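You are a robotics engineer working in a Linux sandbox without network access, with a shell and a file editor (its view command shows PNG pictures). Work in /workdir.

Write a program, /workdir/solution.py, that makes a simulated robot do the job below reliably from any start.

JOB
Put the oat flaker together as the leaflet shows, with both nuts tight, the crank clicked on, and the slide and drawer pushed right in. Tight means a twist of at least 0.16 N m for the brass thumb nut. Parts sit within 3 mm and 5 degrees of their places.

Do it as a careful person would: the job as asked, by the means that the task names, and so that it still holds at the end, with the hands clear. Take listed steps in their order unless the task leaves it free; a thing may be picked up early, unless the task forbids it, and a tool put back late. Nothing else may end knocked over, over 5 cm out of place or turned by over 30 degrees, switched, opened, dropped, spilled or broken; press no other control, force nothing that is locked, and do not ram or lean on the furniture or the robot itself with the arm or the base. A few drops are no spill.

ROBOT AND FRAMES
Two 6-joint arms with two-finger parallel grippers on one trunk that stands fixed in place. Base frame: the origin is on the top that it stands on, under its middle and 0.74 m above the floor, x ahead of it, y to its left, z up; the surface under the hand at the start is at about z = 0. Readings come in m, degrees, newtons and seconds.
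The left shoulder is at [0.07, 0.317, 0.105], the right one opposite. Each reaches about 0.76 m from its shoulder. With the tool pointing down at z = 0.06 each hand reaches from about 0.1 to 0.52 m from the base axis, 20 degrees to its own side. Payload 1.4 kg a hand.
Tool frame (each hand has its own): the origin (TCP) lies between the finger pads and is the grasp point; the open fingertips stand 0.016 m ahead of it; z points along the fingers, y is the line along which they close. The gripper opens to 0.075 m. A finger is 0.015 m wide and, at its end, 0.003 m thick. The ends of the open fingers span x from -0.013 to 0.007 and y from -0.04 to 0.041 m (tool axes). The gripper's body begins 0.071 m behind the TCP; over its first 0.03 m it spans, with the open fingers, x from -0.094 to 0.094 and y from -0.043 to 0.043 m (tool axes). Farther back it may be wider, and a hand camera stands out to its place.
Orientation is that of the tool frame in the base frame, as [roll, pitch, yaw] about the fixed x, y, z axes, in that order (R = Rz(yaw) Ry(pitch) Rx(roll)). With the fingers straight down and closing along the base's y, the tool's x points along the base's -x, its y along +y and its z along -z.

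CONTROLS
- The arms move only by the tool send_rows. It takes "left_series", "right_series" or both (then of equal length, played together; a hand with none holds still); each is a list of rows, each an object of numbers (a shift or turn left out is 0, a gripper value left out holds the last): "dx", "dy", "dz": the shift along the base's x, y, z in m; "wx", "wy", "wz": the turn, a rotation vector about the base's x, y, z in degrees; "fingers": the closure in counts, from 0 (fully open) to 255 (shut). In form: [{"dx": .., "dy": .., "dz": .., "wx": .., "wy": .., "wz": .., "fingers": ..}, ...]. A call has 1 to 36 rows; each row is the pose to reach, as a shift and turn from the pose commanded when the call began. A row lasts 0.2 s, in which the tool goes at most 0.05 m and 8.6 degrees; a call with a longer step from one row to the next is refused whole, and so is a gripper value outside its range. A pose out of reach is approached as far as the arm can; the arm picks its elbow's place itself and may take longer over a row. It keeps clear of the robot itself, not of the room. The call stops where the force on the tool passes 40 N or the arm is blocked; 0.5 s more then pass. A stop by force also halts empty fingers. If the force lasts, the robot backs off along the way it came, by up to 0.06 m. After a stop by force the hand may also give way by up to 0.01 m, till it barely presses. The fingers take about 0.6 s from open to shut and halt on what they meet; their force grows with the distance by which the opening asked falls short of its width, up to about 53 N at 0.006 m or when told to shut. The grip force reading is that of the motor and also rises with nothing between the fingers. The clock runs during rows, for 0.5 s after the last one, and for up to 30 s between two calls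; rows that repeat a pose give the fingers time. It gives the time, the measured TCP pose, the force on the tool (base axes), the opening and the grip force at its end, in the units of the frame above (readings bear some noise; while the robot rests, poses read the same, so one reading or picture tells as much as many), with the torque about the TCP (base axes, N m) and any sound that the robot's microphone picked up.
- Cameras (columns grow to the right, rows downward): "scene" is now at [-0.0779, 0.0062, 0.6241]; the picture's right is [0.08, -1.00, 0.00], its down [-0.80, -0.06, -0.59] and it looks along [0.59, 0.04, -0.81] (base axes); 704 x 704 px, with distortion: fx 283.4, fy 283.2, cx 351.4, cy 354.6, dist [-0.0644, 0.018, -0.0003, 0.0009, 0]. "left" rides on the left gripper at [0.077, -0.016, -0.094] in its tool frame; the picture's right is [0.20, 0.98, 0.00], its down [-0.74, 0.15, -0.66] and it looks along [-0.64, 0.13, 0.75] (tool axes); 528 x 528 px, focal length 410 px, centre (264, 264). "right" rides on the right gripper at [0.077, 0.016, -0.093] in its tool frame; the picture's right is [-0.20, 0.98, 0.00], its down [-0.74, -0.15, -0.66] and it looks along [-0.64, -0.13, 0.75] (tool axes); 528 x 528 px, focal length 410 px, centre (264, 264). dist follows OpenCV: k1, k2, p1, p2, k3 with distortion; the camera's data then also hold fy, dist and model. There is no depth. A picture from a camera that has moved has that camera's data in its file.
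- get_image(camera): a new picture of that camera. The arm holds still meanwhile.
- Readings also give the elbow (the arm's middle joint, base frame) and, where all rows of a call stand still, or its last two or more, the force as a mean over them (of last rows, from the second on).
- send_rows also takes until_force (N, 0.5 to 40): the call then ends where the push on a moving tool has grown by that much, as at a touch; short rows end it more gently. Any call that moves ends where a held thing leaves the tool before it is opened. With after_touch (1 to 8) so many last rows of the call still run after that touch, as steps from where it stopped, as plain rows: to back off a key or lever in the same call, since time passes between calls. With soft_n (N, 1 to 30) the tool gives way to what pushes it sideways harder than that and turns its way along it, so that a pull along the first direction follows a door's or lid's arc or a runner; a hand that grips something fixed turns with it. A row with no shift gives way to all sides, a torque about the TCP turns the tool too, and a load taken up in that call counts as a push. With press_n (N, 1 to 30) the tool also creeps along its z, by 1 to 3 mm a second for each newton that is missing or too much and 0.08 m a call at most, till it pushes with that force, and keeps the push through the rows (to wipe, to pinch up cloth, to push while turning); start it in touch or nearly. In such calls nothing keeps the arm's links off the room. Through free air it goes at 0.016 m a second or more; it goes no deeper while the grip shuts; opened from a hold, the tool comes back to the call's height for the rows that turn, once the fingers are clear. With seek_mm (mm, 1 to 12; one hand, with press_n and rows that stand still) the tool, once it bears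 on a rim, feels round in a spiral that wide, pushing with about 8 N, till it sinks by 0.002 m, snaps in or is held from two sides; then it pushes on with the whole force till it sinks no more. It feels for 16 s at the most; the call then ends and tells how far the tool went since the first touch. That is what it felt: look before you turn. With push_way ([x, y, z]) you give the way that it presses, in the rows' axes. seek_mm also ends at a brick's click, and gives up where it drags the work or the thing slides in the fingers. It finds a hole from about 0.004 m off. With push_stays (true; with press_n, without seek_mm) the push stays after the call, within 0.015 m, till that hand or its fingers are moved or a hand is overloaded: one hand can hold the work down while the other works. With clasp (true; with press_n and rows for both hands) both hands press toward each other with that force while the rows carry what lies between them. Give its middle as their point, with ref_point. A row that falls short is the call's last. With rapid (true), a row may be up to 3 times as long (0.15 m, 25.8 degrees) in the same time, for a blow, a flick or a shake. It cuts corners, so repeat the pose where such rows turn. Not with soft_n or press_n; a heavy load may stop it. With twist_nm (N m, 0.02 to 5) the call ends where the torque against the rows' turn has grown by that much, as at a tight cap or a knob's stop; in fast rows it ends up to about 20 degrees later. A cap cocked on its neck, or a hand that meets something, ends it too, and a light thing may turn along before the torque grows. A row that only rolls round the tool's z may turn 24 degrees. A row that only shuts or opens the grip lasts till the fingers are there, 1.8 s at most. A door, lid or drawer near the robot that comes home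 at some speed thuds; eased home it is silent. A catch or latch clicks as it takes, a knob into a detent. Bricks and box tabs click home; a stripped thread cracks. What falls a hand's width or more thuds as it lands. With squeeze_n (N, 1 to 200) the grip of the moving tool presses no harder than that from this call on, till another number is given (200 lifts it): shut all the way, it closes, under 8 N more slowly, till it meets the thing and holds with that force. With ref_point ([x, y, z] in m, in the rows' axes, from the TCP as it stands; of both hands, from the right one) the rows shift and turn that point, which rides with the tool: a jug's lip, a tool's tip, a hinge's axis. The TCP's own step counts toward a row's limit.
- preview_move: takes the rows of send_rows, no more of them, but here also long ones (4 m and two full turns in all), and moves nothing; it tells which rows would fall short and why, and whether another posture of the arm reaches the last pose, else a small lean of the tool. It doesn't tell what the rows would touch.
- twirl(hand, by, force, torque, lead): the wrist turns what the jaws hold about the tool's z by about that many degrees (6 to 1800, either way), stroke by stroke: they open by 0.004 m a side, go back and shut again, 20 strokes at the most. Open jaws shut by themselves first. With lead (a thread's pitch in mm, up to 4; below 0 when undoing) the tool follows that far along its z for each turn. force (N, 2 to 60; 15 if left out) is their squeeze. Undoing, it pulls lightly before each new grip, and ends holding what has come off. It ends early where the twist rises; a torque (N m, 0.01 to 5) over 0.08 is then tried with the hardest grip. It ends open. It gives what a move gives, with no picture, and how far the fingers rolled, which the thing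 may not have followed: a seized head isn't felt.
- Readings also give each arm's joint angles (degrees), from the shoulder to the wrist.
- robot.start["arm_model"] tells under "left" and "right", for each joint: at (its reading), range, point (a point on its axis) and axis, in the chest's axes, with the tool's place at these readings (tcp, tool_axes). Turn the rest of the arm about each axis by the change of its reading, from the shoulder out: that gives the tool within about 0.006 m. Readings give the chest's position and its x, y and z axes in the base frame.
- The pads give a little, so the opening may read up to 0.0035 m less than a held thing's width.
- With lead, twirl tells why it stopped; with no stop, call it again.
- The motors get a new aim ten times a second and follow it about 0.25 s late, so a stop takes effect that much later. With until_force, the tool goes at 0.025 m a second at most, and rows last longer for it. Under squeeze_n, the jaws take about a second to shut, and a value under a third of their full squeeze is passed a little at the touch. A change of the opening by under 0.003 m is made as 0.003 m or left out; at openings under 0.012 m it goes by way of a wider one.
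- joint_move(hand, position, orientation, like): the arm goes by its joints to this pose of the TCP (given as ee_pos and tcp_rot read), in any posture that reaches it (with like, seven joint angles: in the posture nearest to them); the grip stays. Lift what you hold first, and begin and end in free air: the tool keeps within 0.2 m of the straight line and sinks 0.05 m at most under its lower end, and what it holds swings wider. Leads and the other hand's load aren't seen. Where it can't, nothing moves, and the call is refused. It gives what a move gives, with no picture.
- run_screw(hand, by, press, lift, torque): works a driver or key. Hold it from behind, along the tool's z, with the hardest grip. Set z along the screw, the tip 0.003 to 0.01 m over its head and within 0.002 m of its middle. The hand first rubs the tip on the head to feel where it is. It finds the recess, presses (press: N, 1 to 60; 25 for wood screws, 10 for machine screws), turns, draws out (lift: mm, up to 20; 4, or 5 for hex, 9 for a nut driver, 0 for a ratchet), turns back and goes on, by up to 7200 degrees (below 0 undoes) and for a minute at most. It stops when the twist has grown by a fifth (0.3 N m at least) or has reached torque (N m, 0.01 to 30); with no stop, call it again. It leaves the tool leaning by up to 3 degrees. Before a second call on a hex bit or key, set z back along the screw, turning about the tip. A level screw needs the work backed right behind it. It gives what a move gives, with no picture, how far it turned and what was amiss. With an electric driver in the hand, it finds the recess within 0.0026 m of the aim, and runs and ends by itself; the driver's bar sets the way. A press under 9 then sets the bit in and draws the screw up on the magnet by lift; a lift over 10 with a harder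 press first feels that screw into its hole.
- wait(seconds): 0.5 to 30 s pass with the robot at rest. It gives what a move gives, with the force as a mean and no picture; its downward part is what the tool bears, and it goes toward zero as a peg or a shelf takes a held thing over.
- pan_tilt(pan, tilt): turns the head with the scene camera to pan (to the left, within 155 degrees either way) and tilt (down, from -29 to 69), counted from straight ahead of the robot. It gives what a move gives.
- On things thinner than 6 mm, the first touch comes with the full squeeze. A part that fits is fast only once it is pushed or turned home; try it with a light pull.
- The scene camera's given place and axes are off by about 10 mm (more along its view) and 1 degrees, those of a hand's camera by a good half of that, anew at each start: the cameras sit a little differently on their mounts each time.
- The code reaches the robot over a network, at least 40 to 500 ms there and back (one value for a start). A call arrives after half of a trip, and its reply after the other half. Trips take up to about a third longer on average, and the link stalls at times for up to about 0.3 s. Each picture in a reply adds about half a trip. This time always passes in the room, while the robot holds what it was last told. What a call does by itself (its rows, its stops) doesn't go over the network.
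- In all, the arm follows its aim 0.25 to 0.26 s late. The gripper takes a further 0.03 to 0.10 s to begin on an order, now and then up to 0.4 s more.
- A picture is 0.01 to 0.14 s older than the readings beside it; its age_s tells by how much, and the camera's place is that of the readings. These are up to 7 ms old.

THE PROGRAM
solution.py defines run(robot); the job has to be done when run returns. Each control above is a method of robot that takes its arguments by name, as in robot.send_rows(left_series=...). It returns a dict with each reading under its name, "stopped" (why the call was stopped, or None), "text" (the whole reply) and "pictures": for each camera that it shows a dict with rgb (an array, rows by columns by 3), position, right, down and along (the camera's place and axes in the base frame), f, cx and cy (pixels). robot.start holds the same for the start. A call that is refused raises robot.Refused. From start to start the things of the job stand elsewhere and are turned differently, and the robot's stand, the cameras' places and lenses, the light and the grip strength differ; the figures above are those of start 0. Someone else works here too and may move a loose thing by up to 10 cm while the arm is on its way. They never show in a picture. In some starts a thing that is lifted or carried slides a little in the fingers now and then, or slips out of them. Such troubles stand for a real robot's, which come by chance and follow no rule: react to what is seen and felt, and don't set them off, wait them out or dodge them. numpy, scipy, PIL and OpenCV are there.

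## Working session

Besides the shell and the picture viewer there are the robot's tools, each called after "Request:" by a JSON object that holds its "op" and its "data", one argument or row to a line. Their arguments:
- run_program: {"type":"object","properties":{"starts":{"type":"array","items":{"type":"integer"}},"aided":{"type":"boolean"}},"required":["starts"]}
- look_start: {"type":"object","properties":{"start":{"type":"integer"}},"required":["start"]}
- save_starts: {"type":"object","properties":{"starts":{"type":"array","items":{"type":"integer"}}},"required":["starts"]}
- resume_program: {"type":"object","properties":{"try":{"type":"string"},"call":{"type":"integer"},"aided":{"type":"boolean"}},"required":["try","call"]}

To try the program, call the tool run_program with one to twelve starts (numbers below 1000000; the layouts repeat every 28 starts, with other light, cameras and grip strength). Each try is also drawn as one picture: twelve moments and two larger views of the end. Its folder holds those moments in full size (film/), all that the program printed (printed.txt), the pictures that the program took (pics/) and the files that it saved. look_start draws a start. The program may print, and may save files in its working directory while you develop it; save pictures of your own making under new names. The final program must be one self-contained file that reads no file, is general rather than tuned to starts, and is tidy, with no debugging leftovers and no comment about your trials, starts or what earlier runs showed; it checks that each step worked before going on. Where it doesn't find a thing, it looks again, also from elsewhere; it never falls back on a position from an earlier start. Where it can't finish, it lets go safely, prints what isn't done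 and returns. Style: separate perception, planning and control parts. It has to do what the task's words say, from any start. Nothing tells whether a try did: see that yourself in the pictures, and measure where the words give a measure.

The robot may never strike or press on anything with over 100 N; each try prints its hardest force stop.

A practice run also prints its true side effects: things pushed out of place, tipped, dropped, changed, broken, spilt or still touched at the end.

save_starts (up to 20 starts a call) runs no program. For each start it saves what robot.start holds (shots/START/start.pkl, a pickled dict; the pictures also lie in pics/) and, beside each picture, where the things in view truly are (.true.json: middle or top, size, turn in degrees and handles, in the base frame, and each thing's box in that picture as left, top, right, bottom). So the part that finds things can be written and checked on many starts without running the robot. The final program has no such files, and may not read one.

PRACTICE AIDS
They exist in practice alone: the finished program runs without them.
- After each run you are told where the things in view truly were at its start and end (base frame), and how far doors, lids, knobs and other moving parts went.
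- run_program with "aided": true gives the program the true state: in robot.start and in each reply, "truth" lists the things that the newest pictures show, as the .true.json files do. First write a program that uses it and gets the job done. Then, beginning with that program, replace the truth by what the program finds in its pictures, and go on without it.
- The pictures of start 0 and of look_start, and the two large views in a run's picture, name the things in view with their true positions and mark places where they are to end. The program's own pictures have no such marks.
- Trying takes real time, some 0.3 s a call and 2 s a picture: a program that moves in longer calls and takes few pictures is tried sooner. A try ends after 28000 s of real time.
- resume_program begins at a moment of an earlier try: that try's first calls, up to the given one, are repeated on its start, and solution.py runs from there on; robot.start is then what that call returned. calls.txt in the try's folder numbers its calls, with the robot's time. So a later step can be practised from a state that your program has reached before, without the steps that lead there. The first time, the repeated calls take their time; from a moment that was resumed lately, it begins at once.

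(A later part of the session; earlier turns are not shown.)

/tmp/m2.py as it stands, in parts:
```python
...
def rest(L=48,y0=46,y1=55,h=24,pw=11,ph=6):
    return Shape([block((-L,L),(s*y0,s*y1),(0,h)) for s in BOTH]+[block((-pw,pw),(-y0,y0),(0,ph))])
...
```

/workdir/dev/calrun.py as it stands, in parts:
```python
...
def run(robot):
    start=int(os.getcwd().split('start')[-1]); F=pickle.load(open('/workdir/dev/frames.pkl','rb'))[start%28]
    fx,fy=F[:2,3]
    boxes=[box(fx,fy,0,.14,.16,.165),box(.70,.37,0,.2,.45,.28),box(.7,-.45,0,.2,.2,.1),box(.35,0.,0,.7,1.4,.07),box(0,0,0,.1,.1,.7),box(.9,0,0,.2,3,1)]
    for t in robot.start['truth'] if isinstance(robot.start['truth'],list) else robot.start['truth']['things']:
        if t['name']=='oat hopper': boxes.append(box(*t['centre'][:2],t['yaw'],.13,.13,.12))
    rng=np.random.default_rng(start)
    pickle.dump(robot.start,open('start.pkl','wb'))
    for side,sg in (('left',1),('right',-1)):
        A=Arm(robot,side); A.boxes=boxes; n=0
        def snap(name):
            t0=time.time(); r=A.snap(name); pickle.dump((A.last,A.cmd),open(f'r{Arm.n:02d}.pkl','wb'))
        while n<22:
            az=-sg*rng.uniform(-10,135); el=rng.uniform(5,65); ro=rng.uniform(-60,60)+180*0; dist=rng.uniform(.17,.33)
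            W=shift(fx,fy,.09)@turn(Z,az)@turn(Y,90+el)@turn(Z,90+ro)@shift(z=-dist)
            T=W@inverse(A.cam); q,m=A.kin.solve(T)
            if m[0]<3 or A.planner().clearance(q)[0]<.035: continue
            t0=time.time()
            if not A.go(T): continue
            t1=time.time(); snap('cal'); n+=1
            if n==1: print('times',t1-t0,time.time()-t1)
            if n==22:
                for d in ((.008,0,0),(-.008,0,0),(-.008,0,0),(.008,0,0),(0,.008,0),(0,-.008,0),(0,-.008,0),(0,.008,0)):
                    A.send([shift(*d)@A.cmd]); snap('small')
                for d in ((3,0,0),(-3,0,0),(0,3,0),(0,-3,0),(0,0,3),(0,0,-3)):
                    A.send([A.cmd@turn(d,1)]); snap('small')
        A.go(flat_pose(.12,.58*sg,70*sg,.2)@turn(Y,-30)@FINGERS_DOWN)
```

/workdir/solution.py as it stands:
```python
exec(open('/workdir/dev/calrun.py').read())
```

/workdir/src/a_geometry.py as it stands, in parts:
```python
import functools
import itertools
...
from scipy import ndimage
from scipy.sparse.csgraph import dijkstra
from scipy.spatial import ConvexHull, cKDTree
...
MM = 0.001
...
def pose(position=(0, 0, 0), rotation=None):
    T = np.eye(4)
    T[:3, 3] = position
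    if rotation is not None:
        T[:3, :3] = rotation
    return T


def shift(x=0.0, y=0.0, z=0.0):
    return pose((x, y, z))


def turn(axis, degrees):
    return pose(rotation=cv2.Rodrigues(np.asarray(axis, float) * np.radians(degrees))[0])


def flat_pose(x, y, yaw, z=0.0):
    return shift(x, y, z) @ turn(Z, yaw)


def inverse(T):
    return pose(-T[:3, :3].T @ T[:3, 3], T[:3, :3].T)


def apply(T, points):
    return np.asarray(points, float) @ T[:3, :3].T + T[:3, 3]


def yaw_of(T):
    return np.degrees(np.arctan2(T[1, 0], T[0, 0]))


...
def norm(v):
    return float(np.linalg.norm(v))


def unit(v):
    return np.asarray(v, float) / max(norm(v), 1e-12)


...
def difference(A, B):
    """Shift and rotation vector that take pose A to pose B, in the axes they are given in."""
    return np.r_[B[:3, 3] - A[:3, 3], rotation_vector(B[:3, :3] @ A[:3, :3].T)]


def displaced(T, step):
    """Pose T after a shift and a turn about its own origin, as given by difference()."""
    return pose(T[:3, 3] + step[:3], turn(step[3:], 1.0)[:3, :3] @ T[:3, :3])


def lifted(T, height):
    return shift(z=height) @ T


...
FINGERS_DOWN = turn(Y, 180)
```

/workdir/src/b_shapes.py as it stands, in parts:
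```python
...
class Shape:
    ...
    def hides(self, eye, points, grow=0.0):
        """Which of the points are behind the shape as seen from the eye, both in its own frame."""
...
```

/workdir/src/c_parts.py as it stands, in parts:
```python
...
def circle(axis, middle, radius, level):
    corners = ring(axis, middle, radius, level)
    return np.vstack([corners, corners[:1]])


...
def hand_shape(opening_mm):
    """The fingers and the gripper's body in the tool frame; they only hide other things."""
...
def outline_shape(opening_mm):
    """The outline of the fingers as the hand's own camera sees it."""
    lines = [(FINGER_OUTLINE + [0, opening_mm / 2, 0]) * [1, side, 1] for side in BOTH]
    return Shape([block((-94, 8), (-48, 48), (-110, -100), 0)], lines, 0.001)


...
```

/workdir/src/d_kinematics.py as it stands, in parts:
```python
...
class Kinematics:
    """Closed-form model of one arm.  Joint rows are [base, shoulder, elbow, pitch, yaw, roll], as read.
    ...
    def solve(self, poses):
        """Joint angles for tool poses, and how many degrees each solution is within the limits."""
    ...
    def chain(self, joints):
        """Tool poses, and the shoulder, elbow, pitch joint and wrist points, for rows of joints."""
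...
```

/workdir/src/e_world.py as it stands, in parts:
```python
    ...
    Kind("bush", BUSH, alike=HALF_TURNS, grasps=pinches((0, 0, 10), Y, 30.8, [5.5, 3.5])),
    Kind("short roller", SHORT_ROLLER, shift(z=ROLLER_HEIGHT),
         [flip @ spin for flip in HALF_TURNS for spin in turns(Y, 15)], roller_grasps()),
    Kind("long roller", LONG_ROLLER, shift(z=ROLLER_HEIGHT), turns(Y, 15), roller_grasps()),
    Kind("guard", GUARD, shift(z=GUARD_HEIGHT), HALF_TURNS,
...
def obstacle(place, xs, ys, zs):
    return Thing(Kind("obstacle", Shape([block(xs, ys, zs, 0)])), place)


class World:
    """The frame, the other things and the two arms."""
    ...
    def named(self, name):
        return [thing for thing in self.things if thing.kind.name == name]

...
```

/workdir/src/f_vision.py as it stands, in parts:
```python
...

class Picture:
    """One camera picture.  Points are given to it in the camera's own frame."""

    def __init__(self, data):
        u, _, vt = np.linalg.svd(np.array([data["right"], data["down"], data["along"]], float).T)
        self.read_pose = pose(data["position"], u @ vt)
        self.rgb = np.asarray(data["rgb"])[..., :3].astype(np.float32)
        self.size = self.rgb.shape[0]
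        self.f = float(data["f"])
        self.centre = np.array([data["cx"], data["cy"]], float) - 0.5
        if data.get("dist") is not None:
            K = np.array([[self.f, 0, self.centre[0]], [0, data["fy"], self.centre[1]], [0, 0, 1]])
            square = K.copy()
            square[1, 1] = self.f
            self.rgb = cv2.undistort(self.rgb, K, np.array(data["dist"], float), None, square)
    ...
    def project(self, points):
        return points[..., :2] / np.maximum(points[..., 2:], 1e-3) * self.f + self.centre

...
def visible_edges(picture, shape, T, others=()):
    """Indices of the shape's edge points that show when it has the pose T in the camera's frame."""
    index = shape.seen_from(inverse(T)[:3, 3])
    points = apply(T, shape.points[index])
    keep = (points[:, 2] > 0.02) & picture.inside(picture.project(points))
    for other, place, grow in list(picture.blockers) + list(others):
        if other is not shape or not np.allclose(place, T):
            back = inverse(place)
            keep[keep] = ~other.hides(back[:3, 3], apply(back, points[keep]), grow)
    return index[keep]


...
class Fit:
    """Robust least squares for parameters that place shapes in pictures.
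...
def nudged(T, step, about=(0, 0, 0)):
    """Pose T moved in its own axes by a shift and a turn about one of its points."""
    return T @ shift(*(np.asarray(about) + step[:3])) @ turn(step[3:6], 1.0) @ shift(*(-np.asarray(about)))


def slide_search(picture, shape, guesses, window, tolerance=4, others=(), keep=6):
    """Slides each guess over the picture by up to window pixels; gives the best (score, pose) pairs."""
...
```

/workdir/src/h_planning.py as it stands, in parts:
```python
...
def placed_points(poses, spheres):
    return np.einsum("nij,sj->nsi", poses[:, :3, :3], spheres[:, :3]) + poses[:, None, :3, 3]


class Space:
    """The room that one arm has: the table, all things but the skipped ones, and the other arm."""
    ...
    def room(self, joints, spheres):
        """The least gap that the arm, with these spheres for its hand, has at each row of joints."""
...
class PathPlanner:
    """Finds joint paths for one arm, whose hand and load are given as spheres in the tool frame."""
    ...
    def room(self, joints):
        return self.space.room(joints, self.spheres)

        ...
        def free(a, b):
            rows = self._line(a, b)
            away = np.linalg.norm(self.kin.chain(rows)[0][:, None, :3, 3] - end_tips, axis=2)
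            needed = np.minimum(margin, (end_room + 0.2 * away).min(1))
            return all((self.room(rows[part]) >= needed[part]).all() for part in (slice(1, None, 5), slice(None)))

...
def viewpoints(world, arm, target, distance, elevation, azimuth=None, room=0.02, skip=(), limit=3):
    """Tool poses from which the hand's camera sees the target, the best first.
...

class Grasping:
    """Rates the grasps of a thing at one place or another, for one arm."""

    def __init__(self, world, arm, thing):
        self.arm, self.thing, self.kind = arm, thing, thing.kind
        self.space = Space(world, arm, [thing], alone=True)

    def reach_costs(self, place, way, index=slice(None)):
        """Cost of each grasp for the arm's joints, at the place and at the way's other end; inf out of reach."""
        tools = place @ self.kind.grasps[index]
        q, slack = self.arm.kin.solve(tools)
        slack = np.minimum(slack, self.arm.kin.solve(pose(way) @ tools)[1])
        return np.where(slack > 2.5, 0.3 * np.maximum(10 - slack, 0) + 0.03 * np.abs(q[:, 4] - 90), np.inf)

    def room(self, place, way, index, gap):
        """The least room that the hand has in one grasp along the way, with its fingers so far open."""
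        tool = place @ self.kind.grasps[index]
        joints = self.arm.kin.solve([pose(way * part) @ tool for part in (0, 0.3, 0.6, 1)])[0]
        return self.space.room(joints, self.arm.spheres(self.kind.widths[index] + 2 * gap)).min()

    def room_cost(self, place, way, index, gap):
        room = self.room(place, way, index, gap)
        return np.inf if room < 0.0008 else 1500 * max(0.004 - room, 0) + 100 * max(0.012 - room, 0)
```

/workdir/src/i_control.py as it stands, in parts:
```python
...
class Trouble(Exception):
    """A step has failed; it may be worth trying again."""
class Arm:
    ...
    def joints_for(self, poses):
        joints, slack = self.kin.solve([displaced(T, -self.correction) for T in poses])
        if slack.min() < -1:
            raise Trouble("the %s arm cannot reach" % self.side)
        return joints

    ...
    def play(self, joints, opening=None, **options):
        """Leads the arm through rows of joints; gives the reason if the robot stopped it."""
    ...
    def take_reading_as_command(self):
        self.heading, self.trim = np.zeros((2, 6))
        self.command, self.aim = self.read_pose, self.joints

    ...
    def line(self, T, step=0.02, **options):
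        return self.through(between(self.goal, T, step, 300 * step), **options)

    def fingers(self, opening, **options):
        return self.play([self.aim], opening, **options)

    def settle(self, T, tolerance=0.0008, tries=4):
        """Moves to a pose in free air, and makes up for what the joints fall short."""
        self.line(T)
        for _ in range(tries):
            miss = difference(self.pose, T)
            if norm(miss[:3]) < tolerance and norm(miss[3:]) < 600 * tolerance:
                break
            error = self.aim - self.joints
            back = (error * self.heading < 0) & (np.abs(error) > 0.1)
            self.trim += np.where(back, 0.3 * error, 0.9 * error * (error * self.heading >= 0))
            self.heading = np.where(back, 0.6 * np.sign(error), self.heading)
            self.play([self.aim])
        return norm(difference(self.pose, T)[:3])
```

```bash
cd /workdir; python3 - <<'EOF'
p='/workdir/src/f_vision.py'; s=open(p).read()
s=s.replace('''class Picture:
    """One camera picture.  Points are given to it in the camera's own frame."""

    def __init__(self, data):
        u, _, vt = np.linalg.svd(np.array([data["right"], data["down"], data["along"]], float).T)
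        self.read_pose = pose(data["position"], u @ vt)
''','''def camera_pose(data):
    u, _, vt = np.linalg.svd(np.array([data["right"], data["down"], data["along"]], float).T)
    return pose(data["position"], u @ vt)


class Picture:
    """One camera picture.  Points are given to it in the camera's own frame."""

    def __init__(self, data):
        self.pose, self.arm = camera_pose(data), None
''')
s=s.replace('''        if other is not shape or not np.allclose(place, T):
            back = inverse(place)
            keep[keep] = ~other.hides(back[:3, 3], apply(back, points[keep]), grow)
''','''        back = inverse(place)
        keep[keep] = ~other.hides(back[:3, 3], apply(back, points[keep]), grow)
''')
open(p,'w').write(s)
EOF
cat > src/g_perception.py <<'EOF'
# =====================================================================================
# Perception: where the things and the hands are
# =====================================================================================

HAND_SPREADS = np.array([0.002, 0.002, 0.002, 0.4, 0.4, 0.4])
ON_TABLE = np.array([0.01, 0.01, 0.0001, 0.05, 0.05, 10])
IN_HAND = np.array([0.002, 0.0005, 0.002, 0.7, 4, 0.7])
ANYHOW = np.array([0.004, 0.004, 0.004, 5, 5, 5])


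def hiding_shapes(world, picture, thing):
    """The other things, in the camera's frame, that may stand in front of a thing."""
    back = inverse(picture.pose)
    target = apply(back, thing.middle)
    found = []
    for other in world.things:
        middle = apply(back, other.middle)
        along = np.clip(middle @ target / (target @ target), 0, 1)
        if other is not thing and not other.shape.clear and other.kind.name != "obstacle" \
                and norm(middle - along * target) < other.shape.radius + along * thing.shape.radius:
            found.append((other.shape, back @ other.pose, 0.0))
    return found


class Adjustment:
    """Fits things, and the hands that carry them and the cameras, to pictures taken at rest.

    free maps each thing that may be out of place to its spreads: in the base's axes, or in the tool's
    if it is held.  The anchors are taken as they are.
    """

    def __init__(self, world, pictures, free, anchors=(), hands=HAND_SPREADS, reaches=(6, 4, 3, 2, 2)):
        self.free, self.things = list(free), list(free) + list(anchors)
        carriers = [picture.arm for picture in pictures] + [thing.holder for thing in free]
        self.arms = [arm for arm in world.arms if arm in carriers]
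        self.tools = {arm: displaced(arm.pose, -arm.correction) for arm in self.arms}
        self.before = {thing: (thing.grip if thing.holder else thing.place, thing.middle) for thing in free}
        pairs = [(picture, thing, hiding_shapes(world, picture, thing)) for thing in self.things for picture in pictures]

        def layout(x):
            self._unpack(x)
            eyes = {p: inverse(self.hands[p.arm] @ p.arm.camera if p.arm else p.pose) for p in pictures}
            return [(p, thing.shape, eyes[p] @ self.poses.get(thing, thing.place), others) for p, thing, others in pairs]

        start = np.concatenate([arm.correction for arm in self.arms] + [np.zeros(6 * len(free))])
        self.fit = Fit(layout, np.concatenate([hands] * len(self.arms) + list(free.values())), start, reaches)
        counts = np.reshape(self.fit.counts, (len(self.things), -1))
        supports = np.reshape(self.fit.supports, counts.shape)
        self.count = dict(zip(self.things, counts.sum(1)))
        self.support = dict(zip(self.things, (supports * counts).sum(1) / np.maximum(counts.sum(1), 1e-6)))

    def _unpack(self, x):
        steps = x.reshape(-1, 6)
        self.corrections = dict(zip(self.arms, steps))
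        self.hands = {arm: displaced(self.tools[arm], step) for arm, step in self.corrections.items()}
        self.poses, self.grips = {}, {}
        for thing, step in zip(self.free, steps[len(self.arms):]):
            T, middle = self.before[thing]
            if thing.holder:
                self.grips[thing] = displaced(np.eye(4), step) @ T
                self.poses[thing] = self.hands[thing.holder] @ self.grips[thing]
            else:
                self.poses[thing] = displaced(pose(middle), step) @ pose(-middle) @ T

    def accept(self):
        for arm, step in self.corrections.items():
            arm.correction = step.copy()
        for thing in self.free:
            if thing.holder:
                thing.grip = self.grips[thing]
            else:
                thing.place = self.poses[thing]


def spun(thing, yaw, offset=(0, 0, 0)):
    """A thing's pose after a turn about the upright through its middle, and a shift."""
    return pose(thing.middle + offset) @ turn(Z, yaw) @ pose(-thing.middle) @ thing.place


def table_guesses(world, picture, thing, yaws, reach, keep=4):
    """Poses on the table, within the reach of where a thing is believed to lie, that suit the picture."""
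    eye, back, height = picture.pose[:3, 3], inverse(picture.pose), thing.middle[2]
    distance = norm(thing.middle - eye)
    away = unit((thing.middle - eye) * [1, 1, 0])
    step = 4 * distance ** 2 / (picture.f * thing.shape.radius)
    steps = np.arange(-(reach // step), reach // step + 1) * step
    guesses = [back @ spun(thing, yaw, away * d) for yaw in yaws for d in steps]
    window = min(reach * picture.f / distance + 8, 150)
    found = []
    for _, T in slide_search(picture, thing.shape, guesses, window, 5, hiding_shapes(world, picture, thing), 4 * keep):
        T = picture.pose @ T
        ray = apply(T, thing.shape.middle) - eye
        spot = eye + ray * (height - eye[2]) / min(ray[2], -1e-3)
        place = spun(thing, yaw_of(T @ inverse(thing.place)), spot - thing.middle)
        if all(norm(difference(place, other) * [1, 1, 1, 0, 0, 0.0004]) > 0.003 for other in found):
            found.append(place)
    return found[:keep]


def find_on_table(world, picture, thing, yaws, reach):
    """The best fit of a thing on the table, near where it is believed to lie."""
    believed, best = thing.place, None
    for place in table_guesses(world, picture, thing, yaws, reach):
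        thing.place = place
        trial = Adjustment(world, [picture], {thing: ON_TABLE}, reaches=(8, 6, 4, 3, 2, 2))
        if best is None or trial.support[thing] > best.support[thing]:
            best = trial
    thing.place = believed
    return best


def find_anyhow(picture, shape, T, spreads, window, count=60):
    """The best fit of a shape that is about at T in the camera's frame: its support and its pose."""
    random = np.random.default_rng(0)
    guesses = [nudged(T, random.normal(0, spreads) * (k > 0), shape.middle) for k in range(count)]
    best = (0.0, T)
    for _, guess in slide_search(picture, shape, guesses, window, 6, keep=4):
        fit = Fit(lambda x: [(picture, shape, nudged(guess, x, shape.middle), ())], spreads, reaches=(8, 6, 4, 3, 2, 2))
        best = max(best, (fit.supports[0], fit.items[0][2]), key=lambda pair: pair[0])
        if best[0] > 0.7:
            break
    return best


def camera_on_hand(arm, picture):
    """Where the camera sits on the hand, found from the outline of the fingers; and how well that fits."""
    picture.blockers = []
    outline, T = outline_shape(arm.opening / MM), inverse(arm.nominal_camera)
    spreads = np.array([0.004, 0.004, 0.008, 0.5, 0.5, 0.5])
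    guesses = [pose(step) @ T for step in np.random.default_rng(0).normal(0, 1.3 * spreads[:3], (300, 3))]
    fits = [Fit(lambda x: [(picture, outline, displaced(np.eye(4), x) @ T, ())], spreads,
                np.r_[(guess @ inverse(T))[:3, 3], 0, 0, 0], (12, 8, 5, 3, 2))
            for _, guess in slide_search(picture, outline, guesses, 8, 6)]
    best = max(fits, key=lambda fit: fit.supports[0])
    return best.supports[0], inverse(best.items[0][2])


class Calibration:
    """Finds the frame's place and the errors of both arms from sightings of the frame."""

    NOISE = np.array([0.0005] * 3 + [0.12] * 3)
    FRAME_SPREADS = np.array([0.03, 0.03, 3.0])

    def __init__(self, world):
        self.world, self.first_guess = world, world.frame.place
        self.sightings = {arm: [] for arm in world.arms}
        self.x = np.zeros(3 + 2 * len(Kinematics.ERROR_SPREADS))

    def add(self, arm, frame_in_camera):
        self.sightings[arm].append((arm.joints, inverse(arm.camera @ frame_in_camera)))
        self.x = least_squares(self._misfit, self.x, loss="soft_l1", f_scale=2.0, max_nfev=8).x
        self.world.frame.place, models = self._models(self.x)
        for each, model in zip(self.world.arms, models):
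            each.kin = model

    def _models(self, x):
        dx, dy, yaw = x[:3] * self.FRAME_SPREADS
        errors = Kinematics.USUAL_ERRORS + x[3:].reshape(2, -1) * Kinematics.ERROR_SPREADS
        return (shift(dx, dy) @ self.first_guess @ turn(Z, yaw),
                [Kinematics(arm.nominal.description, e) for arm, e in zip(self.world.arms, errors)])

    def _misfit(self, x):
        frame, models = self._models(x)
        rows = [x]
        for arm, model in zip(self.world.arms, models):
            if self.sightings[arm]:
                joints, tools = map(np.array, zip(*self.sightings[arm]))
                expected, seen = model.chain(joints)[0], frame @ tools
                turned = Rotation.from_matrix(seen[:, :3, :3] @ expected[:, :3, :3].transpose(0, 2, 1))
                miss = np.c_[seen[:, :3, 3] - expected[:, :3, 3], turned.as_rotvec(degrees=True)]
                rows.append((miss / self.NOISE).ravel())
        return np.concatenate(rows)


class Cameras:
    """Takes the pictures, and tells each one where it was taken from and which hands are in the way."""

    def __init__(self, robot, world):
        self.robot, self.world = robot, world

    def of_hand(self, arm):
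        picture = Picture(self.robot.get_image(camera=arm.side)["pictures"][arm.side])
        arm.read_pose = picture.pose @ inverse(arm.nominal_camera)
        picture.arm, picture.pose = arm, arm.pose @ arm.camera
        return self._with_hands(picture)

    def _with_hands(self, picture):
        picture.blockers = [(hand_shape(int(round(arm.opening / MM))), inverse(picture.pose) @ arm.pose,
                             0.001 if arm is picture.arm else 0.002) for arm in self.world.arms]
        return picture
EOF
sed -i 's/^from scipy.sparse.csgraph/from scipy.optimize import least_squares\nfrom scipy.sparse.csgraph/' src/a_geometry.py
cat > src/j_skills.py <<'EOF'
# =====================================================================================
# Control: looking, travelling, picking up and putting down
# =====================================================================================


class Skills:
    """What the two arms can do with one thing at a time."""

    def __init__(self, robot):
        self.robot = robot
        self.left, self.right = self.arms = Arm(robot, "left"), Arm(robot, "right")
        self.world = World(self.arms)
        self.cameras = Cameras(robot, self.world)
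        self.margin = 0.04

    # ---- travelling ----

    def carried_spheres(self, arm, opening=None):
        spheres, load = arm.spheres(max(arm.opening, opening or 0)), self.world.load(arm)
        spheres = spheres[(spheres[:, 3] > 0.0055) | (spheres[:, 2] > 0.012) | (np.abs(spheres[:, 2]) < 0.003)]
        if load is None:
            return spheres
        return np.vstack([spheres, np.c_[apply(load.grip, load.shape.spheres[:, :3]), load.shape.spheres[:, 3]]])

    def path(self, arm, joints, opening=None):
        planner = PathPlanner(Space(self.world, arm), self.carried_spheres(arm, opening))
        for margin in (self.margin, self.margin / 2):
            rows = planner.path(arm.aim, joints, margin)
            if rows is not None:
                return paced(arm.kin, rows, planner.room(rows))
        return None

    def travel_joints(self, arm, joints, opening=None):
        rows = self.path(arm, joints, opening)
        if rows is None and self.park(self.world.other(arm)):
            rows = self.path(arm, joints, opening)
        if rows is None:
            raise Trouble("no free way for the %s arm" % arm.side)
        arm.bias, arm.trim = arm.bias + 0.25 * arm.trim, np.zeros(6)
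        stopped = arm.play(rows, opening)
        if stopped:
            raise Trouble("the %s arm was stopped: %s" % (arm.side, stopped))

    def travel(self, arm, T, opening=None):
        if norm(difference(arm.goal, T) * [1, 1, 1, 0.003, 0.003, 0.003]) > 0.12:
            arm.correction = np.zeros(6)
        self.travel_joints(arm, arm.joints_for([T])[0], opening)

    def park(self, arm):
        """Folds an arm away to its side; tells whether it had to move."""
        joints = np.array([80 if arm is self.left else -80, -25, 105, 60, 90, 0.0])
        if np.abs(arm.aim - joints).max() < 3:
            return False
        rows = self.path(arm, joints)
        if rows is None:
            raise Trouble("no free way for the %s arm" % arm.side)
        arm.correction = np.zeros(6)
        arm.play(rows)
        return True

    def look(self, arm, target, distance, elevation, azimuth=None, skip=()):
        """A picture of the target by a hand's camera, or None if that hand has no view of it."""
        opening = None if self.world.load(arm) else Arm.FULL_OPENING
        for T in viewpoints(self.world, arm, target, distance, elevation, azimuth, self.margin, skip):
            try:
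                self.travel(arm, T, opening)
            except Trouble:
                continue
            return self.cameras.of_hand(arm)
        return None

    # ---- calibrating ----

    def calibrate(self):
        """Looks at the frame from several sides with each hand, to learn where the hands truly are."""
        calibration, frame = Calibration(self.world), self.world.frame
        for arm, side in zip(self.arms, BOTH):
            self.park(self.world.other(arm))
            self.margin, mounted = 0.04, 0.0
            for distance, elevation, azimuth in ((0.26, 35, 45), (0.2, 25, 80), (0.2, 55, 120), (0.2, 15, 15),
                                                 (0.3, 55, 70), (0.17, 25, 45), (0.2, 50, 0)):
                picture = self.look(arm, apply(frame.place, [0, 0, 0.09]), distance, elevation, -side * azimuth, [frame])
                if picture is None:
                    continue
                if mounted < 0.85:
                    mounted, arm.camera = max((mounted, arm.camera), camera_on_hand(arm, picture), key=lambda p: p[0])
                    picture = self.cameras.of_hand(arm)
                spreads = np.array([0.008] * 3 + [2.5] * 3)
                support, T = find_anyhow(picture, FRAME, inverse(picture.pose) @ frame.place, spreads, 90)
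                if support > 0.55:
                    calibration.add(arm, T)
                    self.margin = 0.025
            if len(calibration.sightings[arm]) < 3:
                raise Trouble("the %s hand cannot make out the frame" % arm.side)
        self.margin = 0.02
EOF
cat >> src/h_planning.py <<'EOF'


def paced(kin, joints, room):
    """Thins a dense joint path out to rows of one time step each, shorter where there is little room."""
    poses = kin.chain(joints)[0]
    moves = np.diff(poses[:, :3, 3], axis=0)
    turned = Rotation.from_matrix(poses[1:, :3, :3] @ poses[:-1, :3, :3].transpose(0, 2, 1)).magnitude()
    lengths = np.maximum(np.linalg.norm(moves, axis=1), 0.33 * turned)
    time = np.r_[0, np.cumsum(lengths / np.clip(0.012 + 0.9 * np.minimum(room[1:], room[:-1]), 0.012, 0.044) + 1e-9)]
    ticks = np.linspace(0, time[-1], int(time[-1]) + 2)[1:]
    return np.stack([np.interp(ticks, time, column) for column in joints.T], 1)
EOF
cat > dev/harness.py <<'EOF'
"""development only: loads src, logs, checkpoints, overlays"""
import os
os.environ['OMP_NUM_THREADS']=os.environ['OPENBLAS_NUM_THREADS']='1'
import glob, pickle, time, sys, json, traceback, io
for _f in sorted(glob.glob('/workdir/src/*.py')): exec(compile(open(_f).read(),_f,'exec'))
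cv2.setNumThreads(1)
np.set_printoptions(precision=2,suppress=True,linewidth=170)
_log=open('log.txt','a',buffering=1); T0=time.time(); U=np.array([1e3,1e3,1e3,1,1,1])
class Spy:
    def __init__(s,robot,n=0): s._r=robot; s.start=robot.start; s.n=n; s.Refused=robot.Refused; s.t=0; s.truth={}; s.keep(robot.start)
    def keep(s,r):
        s.t=r.get('t',s.t)
        if r.get('truth'): s.last_truth=r['truth']
    def __getattr__(s,name):
        f=getattr(s._r,name)
        def g(**k):
            r=f(**k); s.n+=1; s.keep(r); s.last=r
            extra={a:b for a,b in k.items() if 'series' not in a and a!='camera'}
            if r.get('stopped') or 'sound' in r.get('text','').lower() or VERBOSE and extra: log('  call',name,extra,'stopped:',r.get('stopped'),'|',' / '.join(l for l in r['text'].split('\n') if not l.startswith(('left_','right_','chest','head','t:','truth')))[:500])
            return r
        return g
SPY=None; VERBOSE=False
def log(*a):
    print('[%d %.0fs r%.0f c%.0f]'%(SPY.n,SPY.t,time.time()-T0,time.process_time()) if SPY else '',*a,file=_log)
def overlay(items,size=None,gamma=0.75):
    pic=items[0][0]; pts=[pic.project(apply(T,sh.points[visible_edges(pic,sh,T,o)])) for _,sh,T,o in items]
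    k=1.5; box=np.array([0,0,pic.size])
    if size and len(pts[0]):
        lo,hi=pts[0].min(0),pts[0].max(0); w=max((hi-lo).max()*1.5+30,160); box=np.array([*((lo+hi)/2-w/2),w]); k=size/w
    n=size or int(box[2]*k); M=np.array([[k,0,-box[0]*k],[0,k,-box[1]*k]])
    im=(255*(np.clip(cv2.warpAffine(pic.rgb,M,(n,n),flags=cv2.INTER_CUBIC),0,255)/255)**gamma).astype(np.uint8)
    for P,c in zip(pts,[(0,255,0),(0,255,255),(255,255,0),(255,0,255)]*9):
        for p in (P-box[:2])*k: cv2.circle(im,(int(p[0]*8),int(p[1]*8)),6,c,-1,cv2.LINE_AA,3)
    return im[::-1,::-1].copy() if pic.size==528 else im
def show(adj,name,size=None):
    items=adj.fit.items
    for i,pic in enumerate(dict.fromkeys(it[0] for it in items)):
        cv2.imwrite('o%04d_%s%s.jpg'%(SPY.n,name.replace(' ','_'),'_b'*i),overlay([it for it in items if it[0] is pic],size)[...,::-1])
    log('  fit',name,' '.join('%s %.2f/%d'%(t.kind.name,adj.support[t],adj.count[t]) for t in adj.things),'x',(adj.fit.x.reshape(-1,6)*U).round(1).tolist())
class _P(pickle.Pickler):
    def persistent_id(s,o):
        if isinstance(o,Spy): return ('robot',)
        if isinstance(o,Kind) and KINDS.get(o.name) is o: return ('kind',o.name)
        if isinstance(o,Shape):
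            for k in KINDS.values():
                if k.shape is o: return ('shape',k.name)
        if isinstance(o,type) and globals().get(o.__name__) is o and o.__module__ not in sys.builtin_module_names and o.__name__ in OWN: return ('class',o.__name__)
class _U(pickle.Unpickler):
    def persistent_load(s,p): return {'robot':lambda:SPY,'kind':lambda:KINDS[p[1]],'shape':lambda:KINDS[p[1]].shape,'class':lambda:globals()[p[1]]}[p[0]]()
import re
OWN={m for _f in glob.glob('/workdir/src/*.py') for m in re.findall(r'^class (\w+)',open(_f).read(),re.M)}
def checkpoint(job,name=''):
    with open('ck%04d.pkl'%SPY.n,'wb') as f: _P(f).dump(job)
    log('CHECKPOINT',name)
def restore(path):
    SPY.n=int(path[-8:-4]); return _U(open(path,'rb')).load()
def start_number(): return int(re.findall(r'start(\d+)',os.getcwd())[0])
def spy(robot):
    global SPY; SPY=Spy(robot); return SPY
NAMES={'bronze bush':'bush','long roller':'long roller','short roller':'short roller','clear guard':'guard','bearing clamp':'clamp','oat hopper':'hopper','feed slide':'slide','hopper lid':'lid','flake drawer':'drawer','brass thumb nut':'nut','flaker crank':'crank'}
def truth_in_frame(job,name):
    F=inverse(job.world.frame.place)
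    return [((apply(F,t['centre'])*1e3).round(1).tolist(),round(t['yaw']),t['tilt']) for t in getattr(SPY,'last_truth',[]) if NAMES.get(t['name'])==name]
EOF
cat > dev/exp1.py <<'EOF'
exec(open('/workdir/dev/harness.py').read())
def run(robot):
    robot=spy(robot); s=Skills(robot); w=s.world
    F=pickle.load(open('/workdir/dev/frames.pkl','rb'))[start_number()%28]
    w.frame=w.add('frame',flat_pose(*F[:2,3],yaw_of(F)))
    w.things+=[obstacle(np.eye(4),(600,800),(150,600),(0,280)),obstacle(np.eye(4),(800,900),(-900,900),(0,900)),obstacle(np.eye(4),(450,700),(-400,150),(0,120)),obstacle(np.eye(4),(100,700),(-600,600),(0,60))]
    try:
        s.calibrate(); log('frame',w.frame.place[:2,3]*1e3,yaw_of(w.frame.place)); [log(a.kin.errors*np.r_[[1]*6,U,U,1,1,1]) for a in s.arms]
        s.park(s.right); del w.things[-2:]
        pic=robot.get_image(camera='scene'); pickle.dump(pic,open('scene.pkl','wb'))
        checkpoint(s,'calibrated')
        a=s.left
        for k,(y,th) in enumerate(((.051,25),(-.051,30),(0,40))):
            T=w.frame.place@shift(-.015,y,.19)@turn(Y,-th)@FINGERS_DOWN
            s.travel(a,T); log('after travel',difference(a.pose,T)*U)
            for i in range(3):
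                adj=Adjustment(w,[s.cameras.of_hand(a)],{},[w.frame]); adj.accept(); show(adj,'frame')
                for j in range(4): a.settle(T,tolerance=.0001,tries=1) ; log('  settle',difference(a.pose,T)*U,a.trim)
                T=shift(.003,-.002,.004)@T
    except Exception: log(traceback.format_exc())
EOF
echo "exec(open('/workdir/dev/exp1.py').read())" > solution.py
```

```text
(no output)
```

Request:
{"op": "run_program", "data": {
  "starts": [1],
  "aided": true
}}

```text
start 1: the program ran to its end; ended at 134 s after 118 calls; force stops 0; side effects: none; picture: runs/009_start1/film.png
truly, at the start (base frame, m): bronze bush middle [0.482, -0.019, 0.011], turned -1.0 degrees; bronze bush middle [0.478, 0.14, 0.011], turned -65.0 degrees; bronze bush middle [0.494, 0.08, 0.011], turned 53.0 degrees; bronze bush middle [0.23, 0.149, 0.011], turned 110.0 degrees; long roller middle [0.443, 0.306, 0.024], turned 172.0 degrees; short roller middle [0.506, 0.304, 0.024], turned -8.0 degrees; clear guard middle [0.272, 0.337, 0.035], turned -120.0 degrees; bearing clamp middle [0.295, 0.553, 0.012], turned 78.0 degrees; clear guard middle [0.313, 0.312, 0.035], turned -120.0 degrees; oat hopper middle [0.602, -0.169, 0.056], turned -155.0 degrees; feed slide middle [0.305, -0.265, 0.009], turned 64.0 degrees; hopper lid middle [0.469, -0.355, 0.02], turned 15.0 degrees; flake drawer middle [0.291, -0.402, 0.029], turned -6.0 degrees; brass thumb nut middle [0.198, 0.009, 0.008], turned 67.0 degrees; brass thumb nut middle [0.157, -0.102, 0.008], turned -155.0 degrees; flaker crank middle [0.43, -0.092, 0.01], turned -8.0 degrees
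truly, at the end (base frame, m): bronze bush middle [0.482, -0.019, 0.011], turned -1.0 degrees; bronze bush middle [0.478, 0.14, 0.011], turned -65.0 degrees; bronze bush middle [0.494, 0.08, 0.011], turned 53.0 degrees; bronze bush middle [0.23, 0.149, 0.011], turned 110.0 degrees; long roller middle [0.443, 0.306, 0.024], turned 172.0 degrees; short roller middle [0.506, 0.304, 0.024], turned -8.0 degrees; clear guard middle [0.272, 0.337, 0.035], turned -120.0 degrees; clear guard middle [0.313, 0.312, 0.035], turned -120.0 degrees; oat hopper middle [0.602, -0.169, 0.056], turned -155.0 degrees; feed slide middle [0.305, -0.265, 0.009], turned 64.0 degrees; hopper lid middle [0.469, -0.355, 0.02], turned 15.0 degrees; flake drawer middle [0.291, -0.402, 0.029], turned -6.0 degrees; brass thumb nut middle [0.198, 0.009, 0.008], turned 67.0 degrees; brass thumb nut middle [0.157, -0.102, 0.008], turned -155.0 degrees; flaker crank middle [0.43, -0.092, 0.01], turned -8.0 degrees; slotted block middle [0.293, 0.325, 0.009], turned -120.0 degrees
```

```bash
cd /workdir; cat $(ls -d runs/*/ | tail -1)log.txt
```

```text
[32 59s r50 c6] frame [346.84  55.59] 1.2396919651131744
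[32 59s r50 c6] [ 1.51  0.15  1.08  1.21  1.05  0.64  0.49  0.84 -1.04  0.12 -1.01  0.   -2.28 -0.63 -0.27 -0.02 -0.06  0.02  0.94  0.88  0.99]
[32 59s r50 c6] [ 1.5   0.3  -0.09 -1.23  1.17  2.72 -0.45 -0.79 -0.58  0.13 -0.63  0.   -0.91 -0.49 -0.17  0.03 -0.18  0.04  0.97  0.91  0.93]
[34 64s r54 c6] CHECKPOINT calibrated
[35 68s r56 c6] after travel [-0.83  0.34  0.41  0.31 -0.16 -0.16]
[36 68s r56 c6]   fit frame frame 0.78/501 x [[-0.1, -0.5, 0.3, 0.0, 0.1, 0.0]]
[38 70s r57 c6]   settle [-0.    0.08  2.71 -0.17 -0.47 -0.06] [-0.07 -0.28  0.    0.12 -0.06  0.  ]
[40 72s r59 c6]   settle [-0.27 -0.8   1.33 -0.19 -0.17 -0.15] [-0.12 -0.59 -0.05  0.12 -0.2   0.  ]
[42 73s r60 c6]   settle [ 0.3  -0.08 -0.04 -0.2   0.03 -0.05] [-0.14 -0.69 -0.17  0.13 -0.2   0.  ]
[44 75s r61 c6]   settle [ 0.89  0.53 -0.43  0.16 -0.05  0.02] [-0.14 -0.69 -0.18  0.13 -0.16  0.  ]
[45 75s r61 c6]   fit frame frame 0.79/503 x [[-0.3, -0.4, 0.1, 0.0, 0.1, 0.0]]
[47 77s r62 c6]   settle [ 0.34  0.7  -0.97 -0.07 -0.17 -0.02] [-0.08  0.07 -0.18  0.14 -0.16  0.12]
[49 79s r63 c6]   settle [ 0.11  0.33 -0.89 -0.09 -0.19 -0.12] [ 0.04 -0.   -0.01 -0.01 -0.16  0.18]
[51 80s r64 c6]   settle [-0.19  0.59  0.83 -0.1  -0.09 -0.12] [ 0.08 -0.28  0.53 -0.5  -0.15  0.33]
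[53 82s r66 c6]   settle [-0.28  0.2   0.94 -0.18 -0.    0.24] [ 0.14 -0.46  0.55 -0.51 -0.07  0.49]
[54 82s r66 c7]   fit frame frame 0.80/480 x [[-0.5, -0.8, 0.1, 0.1, 0.0, 0.0]]
[56 84s r67 c7]   settle [-0.9  -0.42 -0.05 -0.04  0.17 -0.04] [ 0.14 -0.11  0.34 -0.36 -0.03  0.37]
[58 86s r68 c7]   settle [-0.41 -0.21 -0.16 -0.03  0.07  0.06] [ 0.14 -0.11  0.31 -0.2   0.07  0.28]
[60 87s r70 c7]   settle [-0.3  -0.71  0.2  -0.11 -0.13 -0.19] [ 0.14 -0.1   0.3  -0.12  0.08  0.14]
[62 89s r71 c7]   settle [-1.36  0.29  0.13  0.12  0.06 -0.16] [ 0.14 -0.16  0.37 -0.2   0.12  0.14]
[63 90s r72 c7] after travel [ 1.74  1.08 -1.22  0.17 -0.15  0.19]
[64 90s r72 c7]   fit frame frame 0.79/508 x [[-0.3, -0.5, -0.2, -0.0, 0.1, -0.1]]
[66 92s r73 c7]   settle [ 0.    0.24 -0.65 -0.07 -0.01 -0.3 ] [ 0.04  0.09  0.    0.   -0.31 -0.09]
[68 94s r74 c7]   settle [-0.52  0.38 -0.21  0.    0.07 -0.17] [ 0.08  0.03  0.14 -0.12 -0.27 -0.02]
[70 96s r75 c7]   settle [-0.02 -0.24  1.34 -0.24 -0.14 -0.24] [ 0.08 -0.13  0.37 -0.2  -0.17  0.12]
[72 98s r77 c7]   settle [-0.99 -0.33  1.45 -0.13 -0.25  0.21] [ 0.09 -0.34  0.43 -0.38 -0.07  0.34]
[73 98s r77 c7]   fit frame frame 0.80/504 x [[-0.5, -0.6, -0.2, -0.1, 0.1, -0.1]]
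[75 99s r78 c7]   settle [-0.73 -1.09 -0.34 -0.02  0.11  0.06] [ 0.02  0.25 -0.08 -0.11 -0.12  0.2 ]
[77 101s r79 c7]   settle [-0.21  0.99  0.48 -0.02  0.01  0.25] [-0.11  0.41 -0.26  0.07 -0.13 -0.11]
[79 103s r81 c7]   settle [ 0.59  0.12 -2.53  0.03 -0.   -0.  ] [-0.11  0.37 -0.26  0.22 -0.16 -0.28]
[81 104s r82 c7]   settle [ 0.48  0.23  1.07 -0.13 -0.11 -0.01] [-0.11  0.23 -0.01  0.02 -0.16 -0.28]
[82 104s r82 c7]   fit frame frame 0.78/472 x [[0.1, -0.1, -0.0, 0.1, 0.0, 0.0]]
[84 106s r83 c7]   settle [-0.02  0.52 -0.62 -0.15 -0.05 -0.17] [-0.11  0.28 -0.16  0.02 -0.09 -0.07]
[86 108s r85 c7]   settle [ 0.22  1.41  2.5  -0.31 -0.39  0.32] [ 0.03  0.16  0.05 -0.14  0.01  0.11]
[88 110s r86 c7]   settle [-0.17  1.08  2.49 -0.25 -0.38  0.09] [ 0.11 -0.31  0.26 -0.25 -0.04  0.05]
[90 112s r87 c7]   settle [-0.22 -0.12  1.62 -0.18  0.02  0.06] [ 0.12 -0.78  0.5  -0.38 -0.19  0.02]
[91 112s r87 c7] after travel [-1.12 -0.65 -0.85  0.21 -0.01 -0.15]
[92 112s r88 c7]   fit frame frame 0.77/500 x [[-0.2, -0.5, -0.1, -0.1, -0.1, -0.1]]
[94 114s r89 c7]   settle [ 0.07 -0.35 -1.52  0.05 -0.01 -0.16] [-0.05  0.23 -0.13  0.06  0.03 -0.04]
[96 116s r90 c7]   settle [ 0.06 -0.25  1.37 -0.07 -0.22 -0.06] [-0.02  0.23  0.   -0.07  0.05  0.03]
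[98 118s r91 c7]   settle [-0.63 -0.44  0.78 -0.15 -0.03 -0.01] [-0.02  0.23 -0.03 -0.07  0.02  0.08]
[100 120s r93 c7]   settle [-0.45  0.04  0.49  0.05 -0.01 -0.2 ] [-0.02  0.23 -0.07 -0.07  0.02  0.04]
[101 120s r93 c7]   fit frame frame 0.76/507 x [[-0.3, -0.7, -0.3, 0.0, -0.0, -0.2]]
[103 121s r94 c7]   settle [-0.32  0.34 -0.44  0.07  0.06 -0.07] [ 0.03  0.26 -0.29  0.09  0.02  0.05]
[105 123s r95 c7]   settle [-0.8  -0.46  0.23 -0.14 -0.06 -0.07] [ 0.03  0.26 -0.25  0.09  0.06  0.13]
[107 125s r96 c7]   settle [ 0.64 -0.93  1.69 -0.52 -0.3   0.19] [-0.    0.22 -0.15  0.09  0.07  0.13]
[109 126s r97 c7]   settle [-0.48  0.03  0.75 -0.11 -0.07  0.11] [-0.02  0.02 -0.14 -0.01  0.07  0.06]
[110 126s r98 c7]   fit frame frame 0.76/482 x [[-0.1, -0.2, -0.2, 0.0, -0.0, -0.1]]
[112 128s r99 c7]   settle [-0.34 -0.32 -1.35  0.14  0.11  0.03] [ 0.03  0.18 -0.14  0.01  0.07  0.06]
[114 130s r100 c7]   settle [ 0.17 -0.49  1.11  0.08 -0.3   0.07] [ 0.03  0.28 -0.1   0.01  0.07  0.02]
[116 132s r101 c7]   settle [ 0.24  0.07  1.77 -0.29 -0.42  0.03] [-0.03  0.33 -0.16  0.08 -0.04 -0.07]
[118 134s r102 c7]   settle [-1.42  0.87  1.45  0.09  0.1  -0.15] [-0.03  0.24 -0.12  0.   -0.11 -0.07]
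```

```bash
cd /workdir
python3 - <<'EOF'
p='/workdir/src/h_planning.py'; s=open(p).read()
a=s.index('class Grasping'); b=s.index('def paced')
s=s[:a]+s[b:]+'''

Stop = collections.namedtuple("Stop", "place way gap")
Stop.__doc__ = "A pose of a thing, the shift that takes it or the hand clear of there, and the gap for the open fingers."
Move = collections.namedtuple("Move", "arm grasp source target")


def table_stop(thing, place):
    height = np.ptp(apply(place, thing.shape.corners)[:, 2])
    return Stop(place, np.array([0, 0, 0.012 + min(height, 0.022)]), 0.006)


class Grasping:
    """Rates the grasps of one thing, for one arm."""

    def __init__(self, world, arm, thing):
        self.arm, self.kind = arm, thing.kind
        self.space = Space(world, arm, [thing], alone=True)
        self.known = {}

    def reach_costs(self, stop):
        """The cost of each grasp for the arm's joints; infinite where they cannot do it."""
        tools = stop.place @ self.kind.grasps
        q, slack = self.arm.kin.solve(tools)
        slack = np.minimum(slack, self.arm.kin.solve(pose(stop.way) @ tools)[1])
        lean = np.degrees(np.arccos(np.clip(-tools[:, 2, 2], -1, 1)))
        cost = 0.3 * np.maximum(10 - slack, 0) + 0.02 * np.abs(q[:, 4] - 90) + 0.03 * lean
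        low = (placed_points(tools, self.arm.spheres(0)[-40:])[..., 2] - self.arm.spheres(0)[-40:, 3]).min(1) < -0.01
        return np.where((slack > 2.5) & ~low, cost, np.inf)

    def room(self, stop, grasp):
        tool = stop.place @ self.kind.grasps[grasp]
        joints = self.arm.kin.solve([pose(stop.way * part) @ tool for part in (0, 0.3, 0.6, 1)])[0]
        return self.space.room(joints, self.arm.spheres(self.kind.widths[grasp] + 2 * stop.gap)).min()

    def room_cost(self, stop, grasp):
        key = (stop.place.tobytes(), grasp)
        if key not in self.known:
            room = self.room(stop, grasp)
            self.known[key] = np.inf if room < 0.0005 else 1500 * max(0.003 - room, 0) + 150 * max(0.01 - room, 0)
        return self.known[key]


def best_move(graspings, source, targets, limit=np.inf):
    """The cheapest way for one hand to take a thing from the source to one of the targets: (cost, move)."""
    options = []
    for grasping in graspings:
        taking = grasping.reach_costs(source) + grasping.kind.costs
        for target in targets:
            costs = taking + grasping.reach_costs(target)
            options += [(costs[i], grasping, i, target) for i in np.flatnonzero(np.isfinite(costs))]
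    best = (limit, None)
    for cost, grasping, grasp, target in sorted(options, key=lambda option: option[0])[:1500]:
        if cost >= best[0]:
            break
        cost += grasping.room_cost(source, grasp)
        if cost < best[0]:
            cost += grasping.room_cost(target, grasp)
        if cost < best[0]:
            best = (cost, Move(grasping.arm, grasp, source, target))
    return best
'''
open(p,'w').write(s)
p='/workdir/src/i_control.py'; s=open(p).read()
a=s.index('    def settle(')
s=s[:a]+'''    def settle(self, T, tolerance=0.0015):
        """Moves to a pose in free air, and makes up for most of what the joints fall short."""
        self.line(T)
        for _ in range(2):
            if norm(difference(self.pose, T) * [1, 1, 1, 0.002, 0.002, 0.002]) < tolerance:
                break
            self.trim += 0.6 * (self.aim - self.joints)
            self.play([self.aim])
'''
open(p,'w').write(s)
EOF
sed -i 's/^import functools/import collections\nimport functools/' src/a_geometry.py
cat >> src/j_skills.py <<'EOF'

    # ---- picking up ----

    def nearer_arms(self, point):
        return sorted(self.arms, key=lambda arm: norm(arm.kin.mount[:3, 3] - point))

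    def locate(self, thing, reach=0.03):
        """Looks at a loose thing from nearby and fixes its pose."""
        period = 360 / len([T for T in thing.kind.alike if T[2, 2] > 0.999])
        for arm in self.nearer_arms(thing.middle):
            picture = self.look(arm, thing.middle, 0.14 + 1.5 * thing.shape.radius, 50, skip=[thing])
            if picture is None:
                continue
            found = find_on_table(self.world, picture, thing, np.arange(0, period, 7.5), reach)
            show(found, "locate " + thing.kind.name)
            if found and found.support[thing] > 0.5:
                found.accept()
                return True
        return False

    def pick(self, thing, move):
        arm, kind = move.arm, thing.kind
        grasp, width = kind.grasps[move.grasp], kind.widths[move.grasp]
        opening = width + 2 * move.source.gap
        self.travel(arm, pose(move.source.way) @ thing.pose @ grasp, opening)
        found = Adjustment(self.world, [self.cameras.of_hand(arm)], {thing: ON_TABLE}, reaches=(12, 8, 5, 3, 2, 2))
        show(found, "before grasp")
        found.accept()
        arm.settle(pose(move.source.way / 2) @ thing.pose @ grasp)
        arm.settle(thing.pose @ grasp)
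        log("at grasp", difference(arm.pose, thing.pose @ grasp) * U, arm.force)
        arm.fingers(0, squeeze_n=kind.squeeze)
        log("closed", arm.opening, arm.squeeze, arm.force)
        grip = inverse(arm.pose) @ thing.pose
        grip[1, 3] = inverse(grasp)[1, 3]
        thing.holder, thing.grip = arm, grip
        arm.line(pose(move.source.way) @ arm.goal)
        held = Adjustment(self.world, [self.cameras.of_hand(arm)], {thing: IN_HAND})
        show(held, "held")
        held.accept()
EOF
cat > dev/exp2.py <<'EOF'
exec(open('/workdir/dev/harness.py').read())
VERBOSE=True
def from_truth(s,start):
    w=s.world; seen=json.load(open(glob.glob(f'/workdir/shots/{start%28}/pics/*scene*.true.json')[0]))['things']
    for t in seen:
        if t['name'] in NAMES:
            k=KINDS[NAMES[t['name']]]; T=turn(Z,t['yaw']+90)@k.lying; T[:2,3]+=t['centre'][:2]-apply(T,k.shape.middle)[:2]; w.add(k.name,T)
def run(robot):
    robot=spy(robot); s=restore('/workdir/runs/009_start1/ck0034.pkl'); w=s.world; from_truth(s,1)
    try:
        F=w.frame.place
        for n,(th,(sx,sy)) in enumerate(zip(w.named('bush'),((1,-1),(1,1),(-1,-1),(-1,1)))):
            s.locate(th); log(th.middle*1e3,yaw_of(th.place))
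            goal=F@shift(sx*SLOT_X*MM,sy*STUD_Y*MM,SLOT_FLOOR*MM)
            cost,m=best_move([Grasping(w,a,th) for a in s.arms],table_stop(th,th.place),[Stop(goal@T,Z*.034,.003) for T in th.kind.alike])
            log('move',cost,m.arm.side,(m.target.place@th.kind.grasps[m.grasp])[:3,2])
            s.pick(th,m); a=m.arm; G=m.target.place
            s.travel(a,lifted(G,.034)@inverse(th.grip))
            for h in (.027,):
                adj=Adjustment(w,[s.cameras.of_hand(a)],{th:IN_HAND/3},[w.frame]); show(adj,'hover'); adj.accept()
                a.settle(lifted(G,h)@inverse(th.grip))
            adj=Adjustment(w,[s.cameras.of_hand(a)],{th:IN_HAND/3},[w.frame]); show(adj,'hover'); adj.accept()
            log('error',difference(G,th.pose)*U,a.force)
            checkpoint(s,'hover')
            if n%2: a.line(shift(.002,.001)@lifted(G,.025)@inverse(th.grip))
            a.line(lifted(a.goal,-.003),step=.003); log('error',difference(G,th.pose)*U,a.force)
            a.play([a.aim]*3,press_n=6,seek_mm=4,push_way=[0,0,-1]); log('error',difference(G,th.pose)*U,a.force); a.take_reading_as_command()
            adj=Adjustment(w,[s.cameras.of_hand(a)],{th:IN_HAND},[w.frame]); show(adj,'in'); adj.accept(); log('error',difference(G,th.pose)*U,a.force)
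            a.fingers(.038); th.place=th.pose; th.holder=None; a.line(lifted(a.goal,.035))
            adj=Adjustment(w,[s.cameras.of_hand(a)],{th:ANYHOW},[w.frame]); show(adj,'after'); adj.accept(); log('error',difference(G,th.pose)*U,truth_in_frame(s,'bush'))
    except Exception: log(traceback.format_exc())
EOF
echo "exec(open('/workdir/dev/exp2.py').read())" > solution.py
```

```text
(no output)
```

Request:
{"op": "resume_program", "data": {
  "try": "009_start1",
  "call": 34,
  "aided": true
}}

```text
start 1: the program ran to its end; ended at 113 s after 26 calls; force stops 0; side effects: none; picture: runs/010_start1/film.png
truly, at the start (base frame, m): bronze bush middle [0.482, -0.019, 0.011], turned -1.0 degrees; bronze bush middle [0.478, 0.14, 0.011], turned -65.0 degrees; bronze bush middle [0.494, 0.08, 0.011], turned 53.0 degrees; bronze bush middle [0.23, 0.149, 0.011], turned 110.0 degrees; long roller middle [0.443, 0.306, 0.024], turned 172.0 degrees; short roller middle [0.506, 0.304, 0.024], turned -8.0 degrees; clear guard middle [0.272, 0.337, 0.035], turned -120.0 degrees; bearing clamp middle [0.295, 0.553, 0.012], turned 78.0 degrees; clear guard middle [0.313, 0.312, 0.035], turned -120.0 degrees; oat hopper middle [0.602, -0.169, 0.056], turned -155.0 degrees; feed slide middle [0.305, -0.265, 0.009], turned 64.0 degrees; hopper lid middle [0.469, -0.355, 0.02], turned 15.0 degrees; flake drawer middle [0.291, -0.402, 0.029], turned -6.0 degrees; brass thumb nut middle [0.198, 0.009, 0.008], turned 67.0 degrees; brass thumb nut middle [0.157, -0.102, 0.008], turned -155.0 degrees; flaker crank middle [0.43, -0.092, 0.01], turned -8.0 degrees
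truly, at the end (base frame, m): bronze bush middle [0.367, -0.001, 0.134], turned -90.0 degrees; bronze bush middle [0.478, 0.14, 0.011], turned -65.0 degrees; bronze bush middle [0.494, 0.08, 0.011], turned 53.0 degrees; bronze bush middle [0.23, 0.149, 0.011], turned 110.0 degrees; long roller middle [0.443, 0.306, 0.024], turned 172.0 degrees; short roller middle [0.506, 0.304, 0.024], turned -8.0 degrees; clear guard middle [0.272, 0.337, 0.035], turned -120.0 degrees; bearing clamp middle [0.295, 0.553, 0.012], turned 78.0 degrees; clear guard middle [0.313, 0.312, 0.035], turned -120.0 degrees; bearing clamp middle [0.369, 0.574, 0.012], turned 157.0 degrees; oat hopper middle [0.602, -0.169, 0.056], turned -155.0 degrees; feed slide middle [0.305, -0.265, 0.009], turned 64.0 degrees; hopper lid middle [0.469, -0.355, 0.02], turned 15.0 degrees; flake drawer middle [0.291, -0.402, 0.029], turned -6.0 degrees; brass thumb nut middle [0.198, 0.009, 0.008], turned 67.0 degrees; brass thumb nut middle [0.157, -0.102, 0.008], turned -155.0 degrees
```

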